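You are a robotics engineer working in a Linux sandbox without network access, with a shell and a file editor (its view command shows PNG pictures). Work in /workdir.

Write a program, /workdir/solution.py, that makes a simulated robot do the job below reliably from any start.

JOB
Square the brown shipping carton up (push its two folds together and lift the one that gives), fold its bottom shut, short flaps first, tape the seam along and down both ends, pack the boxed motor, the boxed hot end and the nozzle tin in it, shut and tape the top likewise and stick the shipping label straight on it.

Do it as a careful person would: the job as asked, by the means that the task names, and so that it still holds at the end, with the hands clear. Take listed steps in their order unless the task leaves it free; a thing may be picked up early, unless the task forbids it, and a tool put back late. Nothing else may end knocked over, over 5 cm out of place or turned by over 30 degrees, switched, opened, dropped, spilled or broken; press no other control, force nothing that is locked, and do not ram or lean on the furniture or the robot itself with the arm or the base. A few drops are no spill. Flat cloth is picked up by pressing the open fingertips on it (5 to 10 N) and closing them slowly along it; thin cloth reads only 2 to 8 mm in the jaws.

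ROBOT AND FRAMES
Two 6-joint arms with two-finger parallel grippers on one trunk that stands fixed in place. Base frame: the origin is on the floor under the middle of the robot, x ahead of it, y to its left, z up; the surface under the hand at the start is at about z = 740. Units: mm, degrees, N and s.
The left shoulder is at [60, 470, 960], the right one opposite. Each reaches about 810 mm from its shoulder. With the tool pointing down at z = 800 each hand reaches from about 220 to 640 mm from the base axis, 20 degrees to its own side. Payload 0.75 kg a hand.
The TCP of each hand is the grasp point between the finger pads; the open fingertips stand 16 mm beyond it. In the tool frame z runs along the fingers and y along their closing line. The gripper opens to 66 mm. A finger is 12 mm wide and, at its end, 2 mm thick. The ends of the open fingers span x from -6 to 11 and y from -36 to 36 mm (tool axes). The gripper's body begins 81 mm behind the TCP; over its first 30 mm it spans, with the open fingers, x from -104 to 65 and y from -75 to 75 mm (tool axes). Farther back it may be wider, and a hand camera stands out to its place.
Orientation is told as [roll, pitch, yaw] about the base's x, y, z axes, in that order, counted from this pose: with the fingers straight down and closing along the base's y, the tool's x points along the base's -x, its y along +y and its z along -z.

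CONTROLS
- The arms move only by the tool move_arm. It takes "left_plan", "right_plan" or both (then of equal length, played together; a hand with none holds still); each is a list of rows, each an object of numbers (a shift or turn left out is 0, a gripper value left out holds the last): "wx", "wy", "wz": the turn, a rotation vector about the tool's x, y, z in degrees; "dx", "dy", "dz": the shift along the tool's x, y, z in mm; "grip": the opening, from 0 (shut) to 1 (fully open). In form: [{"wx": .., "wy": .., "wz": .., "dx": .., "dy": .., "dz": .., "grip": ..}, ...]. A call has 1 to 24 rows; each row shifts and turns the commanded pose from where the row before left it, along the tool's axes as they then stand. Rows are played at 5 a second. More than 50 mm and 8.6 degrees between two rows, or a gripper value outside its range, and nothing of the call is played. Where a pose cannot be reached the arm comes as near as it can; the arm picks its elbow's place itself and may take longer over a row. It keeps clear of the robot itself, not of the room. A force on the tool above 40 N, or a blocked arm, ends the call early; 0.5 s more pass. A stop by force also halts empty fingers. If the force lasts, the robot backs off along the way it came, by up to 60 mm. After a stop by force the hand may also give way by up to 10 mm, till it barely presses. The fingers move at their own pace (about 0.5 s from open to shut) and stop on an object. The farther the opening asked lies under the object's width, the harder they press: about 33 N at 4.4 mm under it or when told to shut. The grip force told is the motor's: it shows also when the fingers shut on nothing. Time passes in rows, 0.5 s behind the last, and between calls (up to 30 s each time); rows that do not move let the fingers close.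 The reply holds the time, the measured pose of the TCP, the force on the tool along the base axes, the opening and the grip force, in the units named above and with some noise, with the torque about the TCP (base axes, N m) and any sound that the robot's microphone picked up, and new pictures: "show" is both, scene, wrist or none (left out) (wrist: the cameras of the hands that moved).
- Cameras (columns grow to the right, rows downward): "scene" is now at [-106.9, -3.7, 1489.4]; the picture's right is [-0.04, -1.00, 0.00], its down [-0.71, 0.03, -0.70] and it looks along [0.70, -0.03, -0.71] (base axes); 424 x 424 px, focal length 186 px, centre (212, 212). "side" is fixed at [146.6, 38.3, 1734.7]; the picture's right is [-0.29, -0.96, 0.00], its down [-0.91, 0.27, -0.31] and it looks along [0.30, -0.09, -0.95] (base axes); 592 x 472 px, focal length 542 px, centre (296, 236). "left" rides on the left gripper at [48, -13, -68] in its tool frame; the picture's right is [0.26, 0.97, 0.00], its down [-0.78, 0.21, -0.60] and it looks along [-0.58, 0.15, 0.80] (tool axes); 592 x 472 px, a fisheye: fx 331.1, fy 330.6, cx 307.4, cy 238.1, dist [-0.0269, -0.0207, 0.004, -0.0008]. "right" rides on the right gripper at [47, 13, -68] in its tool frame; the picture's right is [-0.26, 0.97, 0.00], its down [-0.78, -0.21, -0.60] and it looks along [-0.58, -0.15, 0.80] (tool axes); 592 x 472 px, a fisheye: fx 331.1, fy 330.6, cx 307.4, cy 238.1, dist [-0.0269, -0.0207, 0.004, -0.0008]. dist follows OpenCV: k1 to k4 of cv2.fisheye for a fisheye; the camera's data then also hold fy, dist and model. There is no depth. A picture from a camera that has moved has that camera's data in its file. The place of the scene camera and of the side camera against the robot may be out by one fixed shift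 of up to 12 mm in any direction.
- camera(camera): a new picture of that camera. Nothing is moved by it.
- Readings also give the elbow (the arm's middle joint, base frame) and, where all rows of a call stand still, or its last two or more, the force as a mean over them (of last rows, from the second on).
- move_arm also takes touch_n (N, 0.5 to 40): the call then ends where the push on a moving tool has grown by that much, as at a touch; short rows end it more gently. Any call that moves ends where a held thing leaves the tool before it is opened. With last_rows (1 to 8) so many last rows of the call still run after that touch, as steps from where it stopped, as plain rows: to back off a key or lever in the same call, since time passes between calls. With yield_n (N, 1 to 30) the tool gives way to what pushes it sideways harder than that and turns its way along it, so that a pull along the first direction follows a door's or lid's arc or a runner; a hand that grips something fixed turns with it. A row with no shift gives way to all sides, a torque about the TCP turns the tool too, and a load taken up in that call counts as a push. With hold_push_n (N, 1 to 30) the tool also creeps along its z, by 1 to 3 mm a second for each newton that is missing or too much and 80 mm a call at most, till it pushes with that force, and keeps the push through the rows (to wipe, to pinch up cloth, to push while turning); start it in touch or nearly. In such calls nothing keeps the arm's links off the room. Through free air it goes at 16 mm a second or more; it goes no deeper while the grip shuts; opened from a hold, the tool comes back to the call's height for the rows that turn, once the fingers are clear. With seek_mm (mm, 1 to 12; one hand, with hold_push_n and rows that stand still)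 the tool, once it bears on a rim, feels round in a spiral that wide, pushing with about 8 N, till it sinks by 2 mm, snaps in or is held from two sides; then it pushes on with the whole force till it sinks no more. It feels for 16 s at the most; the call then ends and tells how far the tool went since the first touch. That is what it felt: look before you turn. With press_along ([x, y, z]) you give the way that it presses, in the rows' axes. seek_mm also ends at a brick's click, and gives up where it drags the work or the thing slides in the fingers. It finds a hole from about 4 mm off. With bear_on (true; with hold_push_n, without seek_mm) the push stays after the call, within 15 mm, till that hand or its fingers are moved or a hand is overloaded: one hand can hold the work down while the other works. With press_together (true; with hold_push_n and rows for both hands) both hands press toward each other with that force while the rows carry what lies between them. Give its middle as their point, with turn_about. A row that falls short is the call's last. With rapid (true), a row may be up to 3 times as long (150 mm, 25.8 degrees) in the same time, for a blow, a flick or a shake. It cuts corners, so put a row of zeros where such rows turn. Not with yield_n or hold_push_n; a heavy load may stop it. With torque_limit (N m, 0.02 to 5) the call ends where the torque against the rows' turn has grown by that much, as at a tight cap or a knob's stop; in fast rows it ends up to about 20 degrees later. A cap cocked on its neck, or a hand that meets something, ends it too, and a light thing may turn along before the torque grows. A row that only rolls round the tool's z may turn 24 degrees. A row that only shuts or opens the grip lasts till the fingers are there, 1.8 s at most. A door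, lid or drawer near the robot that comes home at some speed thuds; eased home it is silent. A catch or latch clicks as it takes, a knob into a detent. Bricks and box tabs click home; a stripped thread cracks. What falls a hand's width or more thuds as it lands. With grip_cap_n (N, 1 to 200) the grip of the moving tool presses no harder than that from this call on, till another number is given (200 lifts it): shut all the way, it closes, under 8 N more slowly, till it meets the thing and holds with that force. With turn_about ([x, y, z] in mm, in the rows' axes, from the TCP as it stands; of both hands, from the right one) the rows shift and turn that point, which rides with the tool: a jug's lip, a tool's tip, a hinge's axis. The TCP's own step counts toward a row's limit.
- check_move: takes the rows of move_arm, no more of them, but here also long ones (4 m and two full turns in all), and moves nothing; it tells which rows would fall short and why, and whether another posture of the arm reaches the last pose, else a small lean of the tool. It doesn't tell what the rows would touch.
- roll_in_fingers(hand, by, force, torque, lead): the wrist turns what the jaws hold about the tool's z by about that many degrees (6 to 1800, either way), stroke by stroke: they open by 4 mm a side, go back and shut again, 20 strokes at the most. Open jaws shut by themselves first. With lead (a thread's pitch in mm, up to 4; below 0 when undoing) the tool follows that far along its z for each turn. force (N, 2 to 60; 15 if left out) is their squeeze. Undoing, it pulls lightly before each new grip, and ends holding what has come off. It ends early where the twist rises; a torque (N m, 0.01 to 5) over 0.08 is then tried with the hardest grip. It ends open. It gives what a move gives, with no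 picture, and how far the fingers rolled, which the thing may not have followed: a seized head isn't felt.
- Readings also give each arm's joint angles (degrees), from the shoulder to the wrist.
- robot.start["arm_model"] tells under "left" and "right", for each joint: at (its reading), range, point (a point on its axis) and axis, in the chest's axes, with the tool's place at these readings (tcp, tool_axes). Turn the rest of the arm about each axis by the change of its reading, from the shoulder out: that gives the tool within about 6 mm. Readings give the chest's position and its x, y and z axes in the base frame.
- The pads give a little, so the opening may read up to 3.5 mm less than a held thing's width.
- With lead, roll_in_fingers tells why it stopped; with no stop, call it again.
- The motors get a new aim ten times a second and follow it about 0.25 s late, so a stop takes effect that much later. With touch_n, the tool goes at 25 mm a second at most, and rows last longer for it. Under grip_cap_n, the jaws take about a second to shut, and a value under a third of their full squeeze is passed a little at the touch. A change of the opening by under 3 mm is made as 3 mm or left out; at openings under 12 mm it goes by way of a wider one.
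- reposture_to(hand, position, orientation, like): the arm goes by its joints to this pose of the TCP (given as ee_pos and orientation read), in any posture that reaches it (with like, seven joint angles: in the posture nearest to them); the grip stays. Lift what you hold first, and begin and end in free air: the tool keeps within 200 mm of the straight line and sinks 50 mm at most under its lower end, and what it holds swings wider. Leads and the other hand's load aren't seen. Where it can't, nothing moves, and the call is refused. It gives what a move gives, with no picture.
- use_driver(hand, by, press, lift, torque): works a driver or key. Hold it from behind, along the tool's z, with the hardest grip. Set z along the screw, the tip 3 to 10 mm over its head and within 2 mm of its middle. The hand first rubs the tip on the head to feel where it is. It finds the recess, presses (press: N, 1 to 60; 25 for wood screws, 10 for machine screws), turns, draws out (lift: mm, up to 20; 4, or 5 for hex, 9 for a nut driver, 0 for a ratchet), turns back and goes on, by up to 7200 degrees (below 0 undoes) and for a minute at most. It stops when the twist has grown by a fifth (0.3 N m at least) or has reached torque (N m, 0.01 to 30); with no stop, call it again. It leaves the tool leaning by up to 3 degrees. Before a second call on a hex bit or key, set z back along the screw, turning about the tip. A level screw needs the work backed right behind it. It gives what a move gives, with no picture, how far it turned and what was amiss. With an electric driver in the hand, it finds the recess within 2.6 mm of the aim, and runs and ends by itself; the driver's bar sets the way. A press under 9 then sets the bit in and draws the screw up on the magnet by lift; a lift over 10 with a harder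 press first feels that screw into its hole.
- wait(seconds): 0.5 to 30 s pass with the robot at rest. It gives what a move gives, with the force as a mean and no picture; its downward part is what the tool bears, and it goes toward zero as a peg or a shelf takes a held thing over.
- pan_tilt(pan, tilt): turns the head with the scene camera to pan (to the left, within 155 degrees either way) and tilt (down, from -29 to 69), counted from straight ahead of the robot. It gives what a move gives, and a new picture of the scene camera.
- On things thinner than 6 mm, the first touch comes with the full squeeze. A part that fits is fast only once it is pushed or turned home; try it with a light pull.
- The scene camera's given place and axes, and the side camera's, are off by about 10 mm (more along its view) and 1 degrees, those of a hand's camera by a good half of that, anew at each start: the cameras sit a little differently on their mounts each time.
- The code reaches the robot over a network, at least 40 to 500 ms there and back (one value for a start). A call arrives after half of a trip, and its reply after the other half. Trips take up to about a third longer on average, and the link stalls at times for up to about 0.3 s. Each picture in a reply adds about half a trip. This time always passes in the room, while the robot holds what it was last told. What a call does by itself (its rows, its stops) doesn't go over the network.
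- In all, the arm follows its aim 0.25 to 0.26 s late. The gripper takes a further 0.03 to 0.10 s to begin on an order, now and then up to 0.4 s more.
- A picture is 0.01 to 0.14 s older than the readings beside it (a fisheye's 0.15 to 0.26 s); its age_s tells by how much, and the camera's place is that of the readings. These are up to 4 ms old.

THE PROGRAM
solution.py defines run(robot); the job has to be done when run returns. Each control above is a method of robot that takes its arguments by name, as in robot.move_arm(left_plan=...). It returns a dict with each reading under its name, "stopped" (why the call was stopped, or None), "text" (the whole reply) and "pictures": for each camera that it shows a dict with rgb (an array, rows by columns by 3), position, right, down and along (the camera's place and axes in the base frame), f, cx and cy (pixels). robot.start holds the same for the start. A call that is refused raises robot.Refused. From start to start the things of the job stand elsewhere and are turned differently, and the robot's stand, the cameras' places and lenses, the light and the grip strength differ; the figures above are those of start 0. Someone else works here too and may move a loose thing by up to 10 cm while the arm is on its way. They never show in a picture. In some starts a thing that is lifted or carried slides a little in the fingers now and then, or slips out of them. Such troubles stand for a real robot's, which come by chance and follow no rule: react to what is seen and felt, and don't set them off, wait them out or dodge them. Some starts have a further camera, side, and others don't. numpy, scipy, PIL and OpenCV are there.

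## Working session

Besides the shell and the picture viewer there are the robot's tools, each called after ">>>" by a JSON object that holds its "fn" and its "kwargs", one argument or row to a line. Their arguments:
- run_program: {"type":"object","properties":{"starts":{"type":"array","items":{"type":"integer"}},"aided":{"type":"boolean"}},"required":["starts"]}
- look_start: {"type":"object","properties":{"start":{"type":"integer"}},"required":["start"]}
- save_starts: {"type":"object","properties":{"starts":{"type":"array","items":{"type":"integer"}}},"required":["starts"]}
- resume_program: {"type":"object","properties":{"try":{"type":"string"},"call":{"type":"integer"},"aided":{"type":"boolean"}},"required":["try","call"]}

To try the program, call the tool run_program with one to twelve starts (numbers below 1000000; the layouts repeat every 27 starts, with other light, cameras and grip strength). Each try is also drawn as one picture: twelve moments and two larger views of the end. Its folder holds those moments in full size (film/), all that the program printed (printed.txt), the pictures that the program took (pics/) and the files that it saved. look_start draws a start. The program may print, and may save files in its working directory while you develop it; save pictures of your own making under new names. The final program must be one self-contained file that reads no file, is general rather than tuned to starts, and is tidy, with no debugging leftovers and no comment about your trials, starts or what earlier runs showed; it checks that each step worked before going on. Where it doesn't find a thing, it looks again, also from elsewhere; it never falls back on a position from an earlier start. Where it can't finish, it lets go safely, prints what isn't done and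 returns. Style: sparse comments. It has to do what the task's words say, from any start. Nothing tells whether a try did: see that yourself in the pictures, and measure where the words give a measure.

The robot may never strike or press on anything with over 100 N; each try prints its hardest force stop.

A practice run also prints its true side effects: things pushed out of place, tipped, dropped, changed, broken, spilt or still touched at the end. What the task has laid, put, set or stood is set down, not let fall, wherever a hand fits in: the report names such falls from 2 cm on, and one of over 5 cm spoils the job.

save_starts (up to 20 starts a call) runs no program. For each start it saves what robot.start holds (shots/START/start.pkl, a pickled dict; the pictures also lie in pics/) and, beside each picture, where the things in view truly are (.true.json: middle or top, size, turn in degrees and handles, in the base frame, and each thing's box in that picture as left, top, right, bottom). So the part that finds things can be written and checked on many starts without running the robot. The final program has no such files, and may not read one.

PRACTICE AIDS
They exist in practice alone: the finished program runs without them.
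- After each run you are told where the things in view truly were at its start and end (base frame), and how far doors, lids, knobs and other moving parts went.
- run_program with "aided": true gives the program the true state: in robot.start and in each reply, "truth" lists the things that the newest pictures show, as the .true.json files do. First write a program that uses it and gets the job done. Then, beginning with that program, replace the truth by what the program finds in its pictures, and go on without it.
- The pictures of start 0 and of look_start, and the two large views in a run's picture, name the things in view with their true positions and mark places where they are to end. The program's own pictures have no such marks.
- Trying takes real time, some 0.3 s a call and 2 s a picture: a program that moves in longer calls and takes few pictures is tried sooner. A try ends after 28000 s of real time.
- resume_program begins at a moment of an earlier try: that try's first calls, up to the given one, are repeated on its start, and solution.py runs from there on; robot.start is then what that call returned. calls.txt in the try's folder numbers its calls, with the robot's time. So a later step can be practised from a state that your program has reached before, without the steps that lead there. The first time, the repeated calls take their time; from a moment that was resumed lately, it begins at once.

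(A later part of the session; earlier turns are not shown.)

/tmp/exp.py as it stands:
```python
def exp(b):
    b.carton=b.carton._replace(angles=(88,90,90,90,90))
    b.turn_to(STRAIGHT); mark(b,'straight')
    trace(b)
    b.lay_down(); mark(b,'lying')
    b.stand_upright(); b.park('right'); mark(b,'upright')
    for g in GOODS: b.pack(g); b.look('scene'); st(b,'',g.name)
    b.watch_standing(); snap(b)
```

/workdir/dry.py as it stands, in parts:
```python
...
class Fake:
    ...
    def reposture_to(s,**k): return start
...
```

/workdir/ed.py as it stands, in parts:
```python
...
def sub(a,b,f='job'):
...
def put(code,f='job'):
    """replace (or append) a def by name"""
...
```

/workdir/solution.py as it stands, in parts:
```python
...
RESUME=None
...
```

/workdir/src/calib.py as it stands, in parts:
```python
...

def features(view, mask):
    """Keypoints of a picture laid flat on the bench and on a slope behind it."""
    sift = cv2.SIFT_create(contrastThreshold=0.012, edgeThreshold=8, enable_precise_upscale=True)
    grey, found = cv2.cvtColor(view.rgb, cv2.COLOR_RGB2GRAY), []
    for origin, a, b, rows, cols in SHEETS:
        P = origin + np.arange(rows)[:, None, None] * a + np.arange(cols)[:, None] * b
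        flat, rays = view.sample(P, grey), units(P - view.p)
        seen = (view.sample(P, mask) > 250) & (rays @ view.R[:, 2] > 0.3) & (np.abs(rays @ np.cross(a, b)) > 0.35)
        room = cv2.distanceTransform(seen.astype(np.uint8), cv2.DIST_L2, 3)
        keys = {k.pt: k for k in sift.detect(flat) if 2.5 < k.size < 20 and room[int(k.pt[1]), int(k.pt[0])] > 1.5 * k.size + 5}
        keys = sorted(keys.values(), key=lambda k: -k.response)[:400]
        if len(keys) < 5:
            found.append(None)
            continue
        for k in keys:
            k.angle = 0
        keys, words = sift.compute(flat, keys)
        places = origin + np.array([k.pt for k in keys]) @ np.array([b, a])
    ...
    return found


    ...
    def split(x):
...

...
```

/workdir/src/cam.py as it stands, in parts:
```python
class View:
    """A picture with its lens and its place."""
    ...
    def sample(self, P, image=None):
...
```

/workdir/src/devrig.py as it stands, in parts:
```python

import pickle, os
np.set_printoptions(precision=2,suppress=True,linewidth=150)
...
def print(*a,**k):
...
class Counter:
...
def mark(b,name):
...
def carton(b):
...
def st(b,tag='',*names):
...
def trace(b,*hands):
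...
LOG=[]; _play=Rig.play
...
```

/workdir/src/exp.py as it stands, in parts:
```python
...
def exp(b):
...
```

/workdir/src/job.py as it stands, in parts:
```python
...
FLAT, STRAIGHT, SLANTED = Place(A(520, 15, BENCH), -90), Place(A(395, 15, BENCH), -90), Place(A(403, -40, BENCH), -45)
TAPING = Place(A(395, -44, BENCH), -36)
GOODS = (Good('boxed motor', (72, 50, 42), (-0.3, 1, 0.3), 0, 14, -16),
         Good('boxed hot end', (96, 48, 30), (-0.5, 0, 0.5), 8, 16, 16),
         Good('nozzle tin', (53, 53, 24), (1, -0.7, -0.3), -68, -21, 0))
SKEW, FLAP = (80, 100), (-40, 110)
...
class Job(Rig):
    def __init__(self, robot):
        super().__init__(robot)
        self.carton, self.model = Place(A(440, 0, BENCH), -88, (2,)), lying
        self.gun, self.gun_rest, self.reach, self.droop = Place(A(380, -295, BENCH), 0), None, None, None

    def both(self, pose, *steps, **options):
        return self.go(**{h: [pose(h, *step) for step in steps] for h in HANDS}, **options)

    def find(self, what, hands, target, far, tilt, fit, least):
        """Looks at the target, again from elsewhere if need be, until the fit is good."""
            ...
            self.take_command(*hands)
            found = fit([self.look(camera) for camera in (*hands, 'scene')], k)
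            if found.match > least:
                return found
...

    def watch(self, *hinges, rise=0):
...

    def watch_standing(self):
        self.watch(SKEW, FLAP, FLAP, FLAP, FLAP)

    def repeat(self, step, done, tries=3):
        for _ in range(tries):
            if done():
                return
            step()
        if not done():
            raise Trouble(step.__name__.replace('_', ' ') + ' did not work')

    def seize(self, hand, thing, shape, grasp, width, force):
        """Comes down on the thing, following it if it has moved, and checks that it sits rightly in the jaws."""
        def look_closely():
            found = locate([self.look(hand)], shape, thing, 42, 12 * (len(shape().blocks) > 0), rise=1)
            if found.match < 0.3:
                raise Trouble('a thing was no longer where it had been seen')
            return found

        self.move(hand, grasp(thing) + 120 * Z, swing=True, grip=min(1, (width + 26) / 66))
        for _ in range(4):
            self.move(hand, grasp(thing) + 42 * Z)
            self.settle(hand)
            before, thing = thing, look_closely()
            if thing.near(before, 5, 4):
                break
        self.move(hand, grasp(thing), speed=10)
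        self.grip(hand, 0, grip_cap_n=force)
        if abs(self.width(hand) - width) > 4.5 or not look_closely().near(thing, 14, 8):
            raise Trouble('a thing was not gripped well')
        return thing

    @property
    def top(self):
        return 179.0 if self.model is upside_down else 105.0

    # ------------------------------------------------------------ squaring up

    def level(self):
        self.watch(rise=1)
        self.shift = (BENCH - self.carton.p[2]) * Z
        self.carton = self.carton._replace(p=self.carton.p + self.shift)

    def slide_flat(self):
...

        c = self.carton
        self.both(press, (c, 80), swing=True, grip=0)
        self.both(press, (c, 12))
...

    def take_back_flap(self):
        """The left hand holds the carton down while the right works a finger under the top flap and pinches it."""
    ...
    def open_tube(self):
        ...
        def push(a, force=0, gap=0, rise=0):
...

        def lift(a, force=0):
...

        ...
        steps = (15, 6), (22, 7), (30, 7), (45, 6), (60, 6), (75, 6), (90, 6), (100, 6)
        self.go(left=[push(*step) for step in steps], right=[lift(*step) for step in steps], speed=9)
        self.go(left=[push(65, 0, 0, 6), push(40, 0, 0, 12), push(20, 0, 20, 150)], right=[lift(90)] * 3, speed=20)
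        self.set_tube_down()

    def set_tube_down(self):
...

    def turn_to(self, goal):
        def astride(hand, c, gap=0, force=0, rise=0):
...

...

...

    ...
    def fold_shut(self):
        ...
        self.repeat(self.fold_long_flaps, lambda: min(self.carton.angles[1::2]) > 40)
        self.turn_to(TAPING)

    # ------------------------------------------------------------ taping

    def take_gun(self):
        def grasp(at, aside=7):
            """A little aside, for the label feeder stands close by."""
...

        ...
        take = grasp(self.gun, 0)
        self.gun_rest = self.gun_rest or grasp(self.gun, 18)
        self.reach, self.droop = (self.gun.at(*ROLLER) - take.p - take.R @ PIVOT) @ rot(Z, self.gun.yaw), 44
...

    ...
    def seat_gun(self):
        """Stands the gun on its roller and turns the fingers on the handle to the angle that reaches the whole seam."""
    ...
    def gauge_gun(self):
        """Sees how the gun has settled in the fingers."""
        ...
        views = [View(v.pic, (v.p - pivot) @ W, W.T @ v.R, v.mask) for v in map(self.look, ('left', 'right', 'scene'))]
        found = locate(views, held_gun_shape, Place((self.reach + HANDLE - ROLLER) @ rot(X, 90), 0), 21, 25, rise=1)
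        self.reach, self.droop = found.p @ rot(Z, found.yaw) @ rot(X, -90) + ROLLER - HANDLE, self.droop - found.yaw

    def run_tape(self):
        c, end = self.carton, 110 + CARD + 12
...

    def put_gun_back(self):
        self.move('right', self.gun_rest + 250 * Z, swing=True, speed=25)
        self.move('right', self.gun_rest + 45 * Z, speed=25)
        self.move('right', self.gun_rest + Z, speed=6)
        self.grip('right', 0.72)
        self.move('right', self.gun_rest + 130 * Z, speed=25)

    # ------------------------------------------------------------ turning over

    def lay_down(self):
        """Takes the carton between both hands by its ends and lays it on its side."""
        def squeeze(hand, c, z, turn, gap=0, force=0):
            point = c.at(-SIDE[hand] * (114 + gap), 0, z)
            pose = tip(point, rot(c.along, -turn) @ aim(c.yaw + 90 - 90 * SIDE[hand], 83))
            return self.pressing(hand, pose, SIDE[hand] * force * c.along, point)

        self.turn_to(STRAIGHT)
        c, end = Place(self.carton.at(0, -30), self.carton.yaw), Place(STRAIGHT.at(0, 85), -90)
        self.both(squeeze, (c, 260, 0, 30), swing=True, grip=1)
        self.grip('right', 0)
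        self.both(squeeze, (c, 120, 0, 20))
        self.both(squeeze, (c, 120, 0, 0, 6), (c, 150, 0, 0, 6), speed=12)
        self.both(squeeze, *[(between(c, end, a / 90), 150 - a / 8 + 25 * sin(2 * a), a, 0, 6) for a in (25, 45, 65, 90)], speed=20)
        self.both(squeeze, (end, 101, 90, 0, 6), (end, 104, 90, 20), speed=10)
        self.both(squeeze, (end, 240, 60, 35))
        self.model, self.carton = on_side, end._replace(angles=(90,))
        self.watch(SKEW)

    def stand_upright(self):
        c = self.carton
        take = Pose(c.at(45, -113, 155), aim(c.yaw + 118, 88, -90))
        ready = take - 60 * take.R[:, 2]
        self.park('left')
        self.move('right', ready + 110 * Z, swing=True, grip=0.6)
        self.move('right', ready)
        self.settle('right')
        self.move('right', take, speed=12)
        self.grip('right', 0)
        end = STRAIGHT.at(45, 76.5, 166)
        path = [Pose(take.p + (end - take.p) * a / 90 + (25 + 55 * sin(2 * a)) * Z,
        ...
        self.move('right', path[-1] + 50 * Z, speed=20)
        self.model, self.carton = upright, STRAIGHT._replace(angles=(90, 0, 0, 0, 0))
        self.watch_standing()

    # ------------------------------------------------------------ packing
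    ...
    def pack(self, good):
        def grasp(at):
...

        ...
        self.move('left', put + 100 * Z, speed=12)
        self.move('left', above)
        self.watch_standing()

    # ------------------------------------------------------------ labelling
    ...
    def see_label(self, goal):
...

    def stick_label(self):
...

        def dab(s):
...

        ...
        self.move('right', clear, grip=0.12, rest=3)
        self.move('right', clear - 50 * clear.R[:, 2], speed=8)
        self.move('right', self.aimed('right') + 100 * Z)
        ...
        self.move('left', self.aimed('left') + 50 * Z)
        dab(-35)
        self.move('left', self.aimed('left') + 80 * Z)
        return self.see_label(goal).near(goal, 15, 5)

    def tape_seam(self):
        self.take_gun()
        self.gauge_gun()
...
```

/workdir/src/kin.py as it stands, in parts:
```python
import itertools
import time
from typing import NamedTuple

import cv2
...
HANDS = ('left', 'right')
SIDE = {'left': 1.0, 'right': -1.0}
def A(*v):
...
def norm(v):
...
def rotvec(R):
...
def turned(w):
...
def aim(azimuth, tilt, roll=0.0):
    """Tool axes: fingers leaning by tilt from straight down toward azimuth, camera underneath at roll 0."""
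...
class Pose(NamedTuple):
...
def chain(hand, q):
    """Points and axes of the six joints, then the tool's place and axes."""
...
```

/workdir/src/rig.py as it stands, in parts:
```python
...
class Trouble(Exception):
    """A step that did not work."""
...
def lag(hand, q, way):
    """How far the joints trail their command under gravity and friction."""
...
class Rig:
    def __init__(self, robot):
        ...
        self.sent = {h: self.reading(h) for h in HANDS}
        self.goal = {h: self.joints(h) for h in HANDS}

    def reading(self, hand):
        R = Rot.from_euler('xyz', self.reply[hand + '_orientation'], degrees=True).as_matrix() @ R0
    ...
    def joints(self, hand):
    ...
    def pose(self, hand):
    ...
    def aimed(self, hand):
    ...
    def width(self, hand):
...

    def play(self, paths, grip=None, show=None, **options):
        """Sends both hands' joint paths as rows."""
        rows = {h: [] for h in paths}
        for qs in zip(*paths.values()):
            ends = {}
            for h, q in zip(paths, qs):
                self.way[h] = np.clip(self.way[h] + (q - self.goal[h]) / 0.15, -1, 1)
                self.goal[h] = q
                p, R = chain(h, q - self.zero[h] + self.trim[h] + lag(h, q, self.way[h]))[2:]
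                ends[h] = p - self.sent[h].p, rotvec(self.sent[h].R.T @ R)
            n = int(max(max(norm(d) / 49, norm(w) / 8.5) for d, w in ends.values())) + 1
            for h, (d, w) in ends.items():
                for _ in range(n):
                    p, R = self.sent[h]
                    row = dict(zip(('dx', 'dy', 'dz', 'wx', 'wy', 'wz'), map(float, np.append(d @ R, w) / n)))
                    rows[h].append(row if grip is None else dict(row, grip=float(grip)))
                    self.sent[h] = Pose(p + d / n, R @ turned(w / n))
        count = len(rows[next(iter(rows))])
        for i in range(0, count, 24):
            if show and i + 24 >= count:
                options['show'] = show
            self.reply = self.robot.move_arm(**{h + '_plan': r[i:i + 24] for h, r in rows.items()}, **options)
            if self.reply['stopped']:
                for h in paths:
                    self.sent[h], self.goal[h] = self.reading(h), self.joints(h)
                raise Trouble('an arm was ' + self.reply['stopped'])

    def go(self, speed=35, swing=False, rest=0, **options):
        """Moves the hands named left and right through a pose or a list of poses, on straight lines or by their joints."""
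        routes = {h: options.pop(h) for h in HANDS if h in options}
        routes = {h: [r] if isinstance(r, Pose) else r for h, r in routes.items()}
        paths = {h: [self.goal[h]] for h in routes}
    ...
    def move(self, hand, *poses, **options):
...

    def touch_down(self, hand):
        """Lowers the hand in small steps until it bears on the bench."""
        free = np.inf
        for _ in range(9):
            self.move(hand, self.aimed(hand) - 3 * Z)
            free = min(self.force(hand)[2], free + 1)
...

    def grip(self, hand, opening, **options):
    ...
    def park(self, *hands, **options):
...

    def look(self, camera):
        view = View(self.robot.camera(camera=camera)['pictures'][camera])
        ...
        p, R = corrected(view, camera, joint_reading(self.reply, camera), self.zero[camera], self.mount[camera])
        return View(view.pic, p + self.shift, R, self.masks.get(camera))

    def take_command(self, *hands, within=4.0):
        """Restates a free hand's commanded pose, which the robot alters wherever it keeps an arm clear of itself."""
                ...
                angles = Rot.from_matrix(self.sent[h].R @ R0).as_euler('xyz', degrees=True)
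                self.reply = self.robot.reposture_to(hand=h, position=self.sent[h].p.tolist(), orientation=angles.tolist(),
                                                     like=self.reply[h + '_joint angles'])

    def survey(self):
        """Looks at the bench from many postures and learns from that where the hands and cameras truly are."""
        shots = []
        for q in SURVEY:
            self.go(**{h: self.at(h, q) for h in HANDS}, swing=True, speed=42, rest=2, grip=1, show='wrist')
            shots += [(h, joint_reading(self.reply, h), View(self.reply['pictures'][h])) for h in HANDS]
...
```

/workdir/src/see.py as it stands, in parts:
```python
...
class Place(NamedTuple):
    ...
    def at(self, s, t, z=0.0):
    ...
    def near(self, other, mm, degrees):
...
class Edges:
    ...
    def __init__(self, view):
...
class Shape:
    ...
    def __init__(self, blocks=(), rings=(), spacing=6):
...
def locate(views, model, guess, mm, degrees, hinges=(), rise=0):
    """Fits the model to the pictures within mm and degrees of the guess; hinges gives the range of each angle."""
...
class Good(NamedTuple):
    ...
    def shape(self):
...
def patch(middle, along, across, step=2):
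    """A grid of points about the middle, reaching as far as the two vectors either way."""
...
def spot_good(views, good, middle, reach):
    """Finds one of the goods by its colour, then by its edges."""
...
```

View /workdir/v/a.jpg

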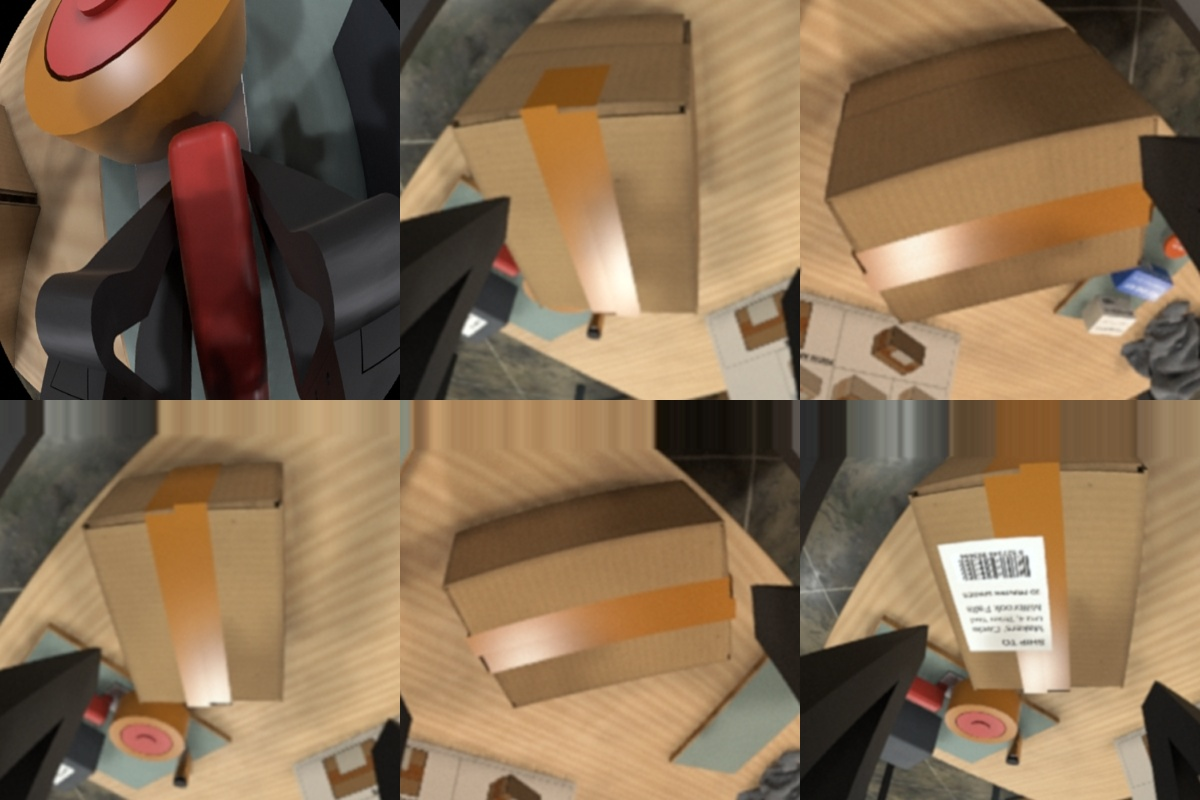

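```bash
cd /workdir; cat > /tmp/e.py <<'E'
from ed import *
put('''
    def play(self, paths, grip=None, show=None, **options):
        """Sends the hands' joint paths as rows."""
        rows, steps = {h: [] for h in paths}, []
        for step, qs in enumerate(zip(*paths.values())):
            ends = {}
            for h, q in zip(paths, qs):
                self.way[h] = np.clip(self.way[h] + (q - self.goal[h]) / 0.15, -1, 1)
                self.goal[h], self.shut[h] = q, self.shut[h] if grip is None else grip == 0
                p, R = chain(h, q - self.zero[h] + self.trim[h] + lag(h, q, self.way[h]))[2:]
                ends[h] = p - self.sent[h].p, rotvec(self.sent[h].R.T @ R)
            n = int(max(max(norm(d) / 49, norm(w) / 8.5) for d, w in ends.values())) + 1
            steps += [step] * n
            for h, (d, w) in ends.items():
                for _ in range(n):
                    p, R = self.sent[h]
                    row = dict(zip(('dx', 'dy', 'dz', 'wx', 'wy', 'wz'), map(float, np.append(d @ R, w) / n)))
                    rows[h].append(row if grip is None else dict(row, grip=float(grip)))
                    self.sent[h] = Pose(p + d / n, R @ turned(w / n))
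        for i in range(0, len(steps), 24):
            pictures = dict(show=show) if show and i + 24 >= len(steps) else {}
            self.reply = self.robot.move_arm(**{h + '_plan': r[i:i + 24] for h, r in rows.items()}, **pictures, **options)
            if self.reply['stopped']:
                for h in paths:
                    self.sent[h], self.goal[h] = self.reading(h), self.joints(h)
                parted = re.search(r'row (\\d+) \\((left|right) hand\\): the held thing', self.reply['stopped'])
                if not parted or self.shut[parted[2]]:
                    raise Trouble('an arm was ' + self.reply['stopped'].split(';')[0])
                step = steps[min(i + int(parted[1]), len(steps) - 1)]  # open fingers only lost touch with something
                return self.play({h: path[step:] for h, path in paths.items()}, grip, show, **options)
''','rig')
sub("        self.goal = {h: self.joints(h) for h in HANDS}\n","        self.goal = {h: self.joints(h) for h in HANDS}\n        self.shut = dict.fromkeys(HANDS, False)\n",'rig')
sub("import itertools\nimport time\n","import itertools\nimport re\nfrom contextlib import suppress\n",'kin')
sub("import pickle, os","import pickle, os, time",'devrig')
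sub('''                self.reply = self.robot.reposture_to(hand=h, position=self.sent[h].p.tolist(), orientation=angles.tolist(),
                                                     like=self.reply[h + '_joint angles'])''','''                with suppress(self.robot.Refused):
                    self.reply = self.robot.reposture_to(hand=h, position=self.sent[h].p.tolist(), orientation=angles.tolist(),
                                                         like=self.reply[h + '_joint angles'])''','rig')
sub('''    def look(self, camera):''','''    def withdraw(self, hand):
        """Loosens the fingers, backs out and raises the arm."""
        with suppress(Trouble):
            self.play({hand: [self.joints(hand)] * 3})
            self.grip(hand, 0.5 if self.width(hand) > 60 else min(1, (self.width(hand) + 12) / 66), grip_cap_n=200)
            self.move(hand, self.aimed(hand) - 55 * self.aimed(hand).R[:, 2] + 8 * Z, speed=12)
        with suppress(Trouble):
            self.move(hand, self.at(hand, self.goal[hand] - A(0, 22, 0, 0, 0, 0)), swing=True, speed=20)

    def look(self, camera):''','rig')
sub('''        return View(view.pic, p + self.shift, R, self.masks.get(camera))''','''        return View(view.pic, p + self.shift, R, self.masks[camera] if self.width(camera) > 62 else past_fingers(view.rgb))''','rig')
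sub('''def features(''','''def past_fingers(image):
    """The same from a single picture, for fingers that are not fully open."""
    bright = cv2.GaussianBlur(image.max(2), (0, 0), 1.5)
    return cv2.morphologyEx((bright > 0.4 * np.percentile(bright, 75)).astype(np.uint8) * 255, cv2.MORPH_CLOSE, np.ones((9, 9)))


def features(''','calib')
sub("        shots = []\n","        shots = []\n        self.take_command(*HANDS, within=0)\n",'rig')
sub('''None, None, None
''','''None, None, None
        self.taped, self.views, self.loads = False, [], {}
''')
sub('''            found = fit([self.look(camera) for camera in (*hands, 'scene')], k)
''','''            self.views = [self.look(camera) for camera in (*hands, 'scene')]
            found = fit(self.views, k)
''')
put('''
    def watch_standing(self):
        self.watch(SKEW, *[FLAP] * (0 if self.taped else 4))
''')
put('''
    def repeat(self, step, done, tries=3):
        """Takes the step until it is done, with a fresh look after any trouble."""
        reason = 'it did not come out as it should'
        for _ in range(tries):
            if done():
                return
            try:
                step()
            except Trouble as trouble:
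                reason = trouble
                self.let_go()
                self.watch((0, 110), *[FLAP] * (0 if self.taped else len(self.carton.angles) - 1))
        if not done():
            raise Trouble(reason)

    def put_down(self, hand):
        """Sets what the hand carries down where it belongs."""
        place = self.loads.pop(hand)
        self.move(hand, place + 240 * Z, swing=True, speed=25)
        self.move(hand, place + 45 * Z, speed=25)
        self.move(hand, place + Z, speed=6)
        self.grip(hand, min(1, (self.width(hand) + 25) / 66), grip_cap_n=200)
        self.move(hand, place + 130 * Z, speed=25)

    def let_go(self):
        self.loads = {h: place for h, place in self.loads.items() if self.width(h) > 15}
        for hand in HANDS:
            if hand not in self.loads:
                if self.shut[hand] and self.width(hand) > 1:
                    with suppress(Trouble):
                        self.touch_down(hand, 12)
                self.withdraw(hand)
        for hand in list(self.loads):
            with suppress(Trouble):
                self.move(hand, self.pose(hand) + 90 * Z, speed=12)
            try:
                self.put_down(hand)
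            except Trouble:
                self.withdraw(hand)
''')
sub('''    def touch_down(self, hand):
        """Lowers the hand in small steps until it bears on the bench."""''','''    def touch_down(self, hand, step=3):
        """Lowers the hand step by step until it bears on the bench."""''','rig')
sub("self.aimed(hand) - 3 * Z)","self.aimed(hand) - step * Z)",'rig')
sub('''        self.grip(hand, 0, grip_cap_n=force)
        if abs(self.width(hand) - width) > 4.5 or not look_closely().near(thing, 14, 8):
            raise Trouble('a thing was not gripped well')
        return thing''','''        self.grip(hand, 0, grip_cap_n=force)
        if abs(self.width(hand) - width) > 4.5 or not look_closely(6).near(thing, 14, 8):
            raise Trouble('a thing was not gripped well')
        self.loads[hand] = grasp(thing)
        return thing''')
sub('''        def look_closely():
            found = locate([self.look(hand)], shape, thing, 42, 12 * (len(shape().blocks) > 0), rise=1)''','''        def look_closely(degrees):
            found = locate([self.look(hand)], shape, thing, 42, degrees * (len(shape().blocks) > 0), rise=1)''')
sub("thing, look_closely()","thing, look_closely(12)")
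sub('''        c = self.carton
        self.take_back_flap()''','''        self.repeat(self.slide_flat, lambda: self.carton.near(FLAT, 15, 5))
        c = self.carton
        self.take_back_flap()''')
sub('''speed=9)
        self.go(left=[push(65''','''speed=9)
        span = (self.pose('right').p - self.pose('left').p) @ c.along
        self.go(left=[push(65''')
sub('''        self.set_tube_down()
''','''        if not 120 < span < 235:
            self.move('right', lift(45), lift(0), speed=15)
            raise Trouble('the carton did not open')
        self.set_tube_down()
''')
sub('''    def turn_to(self, goal):''','''    def square_up(self):
        self.level()
        self.repeat(self.open_tube, lambda: self.model is upside_down, 4)
        self.repeat(self.push_folds_together, lambda: self.carton.angles[0] > 72)

    def turn_to(self, goal):''')
sub('''        self.gun_rest = self.gun_rest or grasp''','''        self.loads['right'] = self.gun_rest = self.gun_rest or grasp''')
sub('''21, 25, rise=1)
''','''21, 25, rise=1)
        if found.match < 0.23 or self.width('right') < 17:
            raise Trouble('the tape gun does not sit well in the hand')
''')
s=open('/workdir/src/job.py').read(); s=s[:s.index('\n    def tape_seam')]; open('/workdir/src/job.py','w').write(s)
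put('''
    def put_gun_back(self):
        """Looks for tape on both sides of the seam, all along it and 40 mm down either end."""
        def taped(views, middle, normal):
            points = np.array([patch(middle + t * c.across, 3 * np.cross(normal, c.across), 2 * c.across).reshape(-1, 3)
                               for t in (-8, 8, -50, 50)])
            for view in views:
                if view.sample(points, view.mask).min() > 250:
                    light = np.log(view.sample(points).mean(1) + 15)
                    orange, glare = light[:, 0] - light[:, 2], light[:, 0]
                    if np.maximum(orange[:2] - orange[2:].max() - 0.15, glare[:2] - glare[2:].max() - 0.08).min() > 0:
                        return True
            return False

        c = self.carton
        self.both(lambda h: Pose(c.at(-165 * SIDE[h], 25 * SIDE[h], self.top + 25), aim(c.yaw + 65 - 90 * SIDE[h], 25)), swing=True, rest=2)
        along = [taped(self.views[:2], c.at(s, 0, self.top), Z) for s in range(-95, 96, 10)]
        ends = [[taped([view], c.at(-113.5 * SIDE[h], 0, self.top - down), c.along) for down in (14, 26, 38)]
                for h, view in zip(HANDS, map(self.look, HANDS))]
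        print('TAPE', np.array(along, int), np.array(ends, int).ravel())
        return np.mean(along) > 0.85 and np.all(ends)

    def tape_once(self):
        self.turn_to(TAPING)
        self.take_gun()
        self.gauge_gun()
        for _ in range(3):
            if not 24 < self.droop < 41.5:
                self.seat_gun()
        self.run_tape()
        self.put_down('right')
        self.carton = self.carton._replace(angles=(90,) * 5)
        self.watch(SKEW)
        self.taped = self.seam_is_taped()
        self.watch_standing()

    def tape_seam(self):
        self.repeat(self.tape_once, lambda: self.taped)
''')
sub("def put_gun_back","def seam_is_taped")
sub('''> 40)
        self.turn_to(TAPING)
''','''> 42)
''')
sub('''        self.model, self.carton = upright, STRAIGHT._replace(angles=(90, 0, 0, 0, 0))
        self.watch_standing()
''','''        self.model, self.carton, self.taped = upright, STRAIGHT._replace(angles=(90, 0, 0, 0, 0)), False
        self.watch_standing()

    def turn_over(self):
        self.repeat(self.lay_down, lambda: self.model is on_side)
        self.repeat(self.stand_upright, lambda: self.model is upright)
''')
sub('''        self.grip('right', 0)
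        end = STRAIGHT''','''        self.grip('right', 0)
        if not 1.2 < self.width('right') < 6:
            raise Trouble('the flap was not caught')
        end = STRAIGHT''')
sub('''        self.move('left', above)
        self.watch_standing()
''','''        del self.loads['left']
        self.move('left', above)
        self.find(good.name, ['left'], c.at(0, 0, 30), 330, 0, lambda views, k: spot_good(views[:1], good, c.at(0, 0, 7), 100), 0.3)
        self.packed.append(good)
        self.watch_standing()

    def pack_goods(self):
        self.repeat(self.spread_long_flaps, lambda: max(self.carton.angles[1::2]) < -14)
        for good in GOODS:
            self.repeat(lambda: self.pack(good), lambda: good in self.packed, 4)
''')
sub("self.taped, self.views, self.loads = False, [], {}","self.taped, self.labelled, self.packed, self.views, self.loads = False, False, [], [], {}")
sub("clear - 50 * clear.R[:, 2], speed=8","clear - 25 * clear.R[:, 2], clear - 48 * clear.R[:, 2] + 6 * Z, speed=8")
sub('''        dab(-35)
        self.move('left', self.aimed('left') + 80 * Z)
        return self.see_label(goal).near(goal, 15, 5)
''','''        for s in (-42, -8, 42):
            dab(s)
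            self.move('left', self.aimed('left') + 50 * Z)
        if not self.see_label(goal).near(goal, 22, 5):
            raise Trouble('the label is not straight')
        self.labelled = True

    def label_carton(self):
        self.repeat(self.stick_label, lambda: self.labelled)
''')
E
./py /tmp/e.py; cat > src/main.py <<'E'


def run(robot):
    job = Job(robot)
    steps = [('look over the bench', job.survey), ('square the carton up', job.square_up),
             ('fold the bottom shut', job.fold_shut), ('tape the bottom', job.tape_seam),
             ('turn the carton over', job.turn_over), ('pack the goods', job.pack_goods),
             ('fold the top shut', job.fold_shut), ('tape the top', job.tape_seam), ('stick the label on', job.label_carton)]
    try:
        while steps:
            steps[0][1]()
            del steps[0]
        print('The carton is packed, taped and labelled.')
    except (Trouble, robot.Refused) as trouble:
        print(f'Not done: {", ".join(name for name, _ in steps)} ({trouble}).')
        with suppress(Trouble, robot.Refused):
            job.let_go()
    with suppress(Trouble, robot.Refused):
        job.park(*HANDS)
E
cat > src/exp_all.py <<'E'
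def wrapm(name,after):
    f=getattr(Job,name)
    def g(s,*a):
        r=f(s,*a); after(s,*a); return r
    setattr(Job,name,g)
def traced(b,name,*hands):
    f=getattr(Job,name)
    def g(s,*a):
        go=Job.go; trace(s,*hands)
        try: return f(s,*a)
        finally: Job.go=go
    setattr(Job,name,g)
for _n in ('survey','slide_flat','open_tube','square_up','fold_shut','tape_seam','lay_down','turn_over','pack_goods'): wrapm(_n,lambda s,n=_n:mark(s,n))
wrapm('pack',lambda s,g:st(s,'',g.name))
def _tr(s,*a):
    import traceback
    Exception.__init__(s,*a); print('TROUBLE',DEV[0].robot.n,str(s)[:90],[f'{f.name}:{f.lineno}' for f in traceback.extract_stack() if f.name not in('g','go','move','play','repeat','_tr','both','run','main_run','<module>')][-3:])
Trouble.__init__=_tr
_init=Job.__init__
def init(s,r): _init(s,r); DEV[:]=[s]
Job.__init__=init
if not RESUME:
    def run(robot):
        try: main_run(Counter(robot))
        finally: mark(DEV[0],'end'); pickle.dump(LOG,open('log.pkl','wb')); print('cpu',round(time.process_time()))
E
cp src/exp_all.py src/exp.py
cat > build.sh <<'E'
cd /workdir
cat src/kin.py src/cam.py src/calib.py src/rig.py src/see.py src/job.py src/main.py > final.py
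(cat final.py; echo "main_run=run; RESUME=${1:-None}"; cat src/devrig.py src/exp.py) > solution.py; python3 -m py_compile solution.py
E
cat >> dry_extra.py <<'E'
def sv(s): s.masks={h:None for h in S.HANDS}
S.Job.survey=sv
_st=S.Job.seam_is_taped
S.Job.seam_is_taped=lambda s:_st(s) or True
_su=S.Job.stand_upright
def su(s):
    s.width=lambda h:2.5
    return _su(s)
S.Job.stand_upright=su
_ot=S.Job.open_tube
def ot(s):
    s.pose=lambda h:S.Job.pose(s,h)+S.A(0,35*S.SIDE[h],0); _ot(s); del s.pose
S.Job.open_tube=ot
_sp=S.Job.spread_long_flaps
def sp(s):
    _sp(s); s.carton=s.carton._replace(angles=(90,-28,0,-28,0))
S.Job.spread_long_flaps=sp
E
sh build.sh; ./py dry.py 2>&1 | grep -v 'NEAR fold_short'
```

```text
TAPE [0 1 0 0 0 0 0 0 0 0 0 0 0 0 1 0 0 1 1 0] [0 0 0 0 0 1]
WARN turn_carton:976 right 1 [262 -222 1003] [51 14 127 36 12 -48]
TAPE [0 0 0 0 0 0 0 0 0 0 0 0 0 0 0 0 0 0 0 0] [0 0 0 0 0 0]
The carton is packed, taped and labelled.
cpu 4
dry ok
```

```bash
cd /workdir && ls && wc -l src/*.py && cat build.sh && cat src/exp.py && cat src/main.py
```

```text
__pycache__
ba.py
build.sh
cal
crop.py
dev.py
dry.py
dry_extra.py
ed.py
final.py
last.sh
ld.py
lg.py
mont.py
pics
py
reg.py
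runs
sfm.py
shots
solution.py
src
start0
t1.py
t10.py
t11.py
t12.py
t13.py
t14.py
t15.py
t16.py
t17.py
t18.py
t2.py
t20.py
t21.py
t22.py
t3.py
t30.py
t31.py
t32.py
t4.py
t40.py
t5.py
t6.py
t7.py
t8.py
t9.py
v
vd.py
   45 src/base0.py
  128 src/bot1.py
  113 src/calib.py
   44 src/cam.py
  121 src/devrig.py
   25 src/exp.py
   25 src/exp_all.py
   23 src/exp_flip.py
   21 src/exp_fold.py
   23 src/exp_gun.py
   14 src/exp_label.py
   22 src/exp_long.py
   63 src/exp_old1.py
   24 src/exp_sq.py
   25 src/exp_stand.py
  585 src/job.py
  129 src/kin.py
   19 src/main.py
  198 src/rig.py
  251 src/see.py
 1898 total
cd /workdir
cat src/kin.py src/cam.py src/calib.py src/rig.py src/see.py src/job.py src/main.py > final.py
(cat final.py; echo "main_run=run; RESUME=${1:-None}"; cat src/devrig.py src/exp.py) > solution.py; python3 -m py_compile solution.py
def wrapm(name,after):
    f=getattr(Job,name)
    def g(s,*a):
        r=f(s,*a); after(s,*a); return r
    setattr(Job,name,g)
def traced(b,name,*hands):
    f=getattr(Job,name)
    def g(s,*a):
        go=Job.go; trace(s,*hands)
        try: return f(s,*a)
        finally: Job.go=go
    setattr(Job,name,g)
for _n in ('survey','slide_flat','open_tube','square_up','fold_shut','tape_seam','lay_down','turn_over','pack_goods'): wrapm(_n,lambda s,n=_n:mark(s,n))
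wrapm('pack',lambda s,g:st(s,'',g.name))
def _tr(s,*a):
    import traceback
    Exception.__init__(s,*a); print('TROUBLE',DEV[0].robot.n,str(s)[:90],[f'{f.name}:{f.lineno}' for f in traceback.extract_stack() if f.name not in('g','go','move','play','repeat','_tr','both','run','main_run','<module>')][-3:])
Trouble.__init__=_tr
_init=Job.__init__
def init(s,r): _init(s,r); DEV[:]=[s]
Job.__init__=init
if not RESUME:
    def run(robot):
        try: main_run(Counter(robot))
        finally: mark(DEV[0],'end'); pickle.dump(LOG,open('log.pkl','wb')); print('cpu',round(time.process_time()))


def run(robot):
    job = Job(robot)
    steps = [('look over the bench', job.survey), ('square the carton up', job.square_up),
             ('fold the bottom shut', job.fold_shut), ('tape the bottom', job.tape_seam),
             ('turn the carton over', job.turn_over), ('pack the goods', job.pack_goods),
             ('fold the top shut', job.fold_shut), ('tape the top', job.tape_seam), ('stick the label on', job.label_carton)]
    try:
        while steps:
            steps[0][1]()
            del steps[0]
        print('The carton is packed, taped and labelled.')
    except (Trouble, robot.Refused) as trouble:
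        print(f'Not done: {", ".join(name for name, _ in steps)} ({trouble}).')
        with suppress(Trouble, robot.Refused):
            job.let_go()
    with suppress(Trouble, robot.Refused):
        job.park(*HANDS)
```

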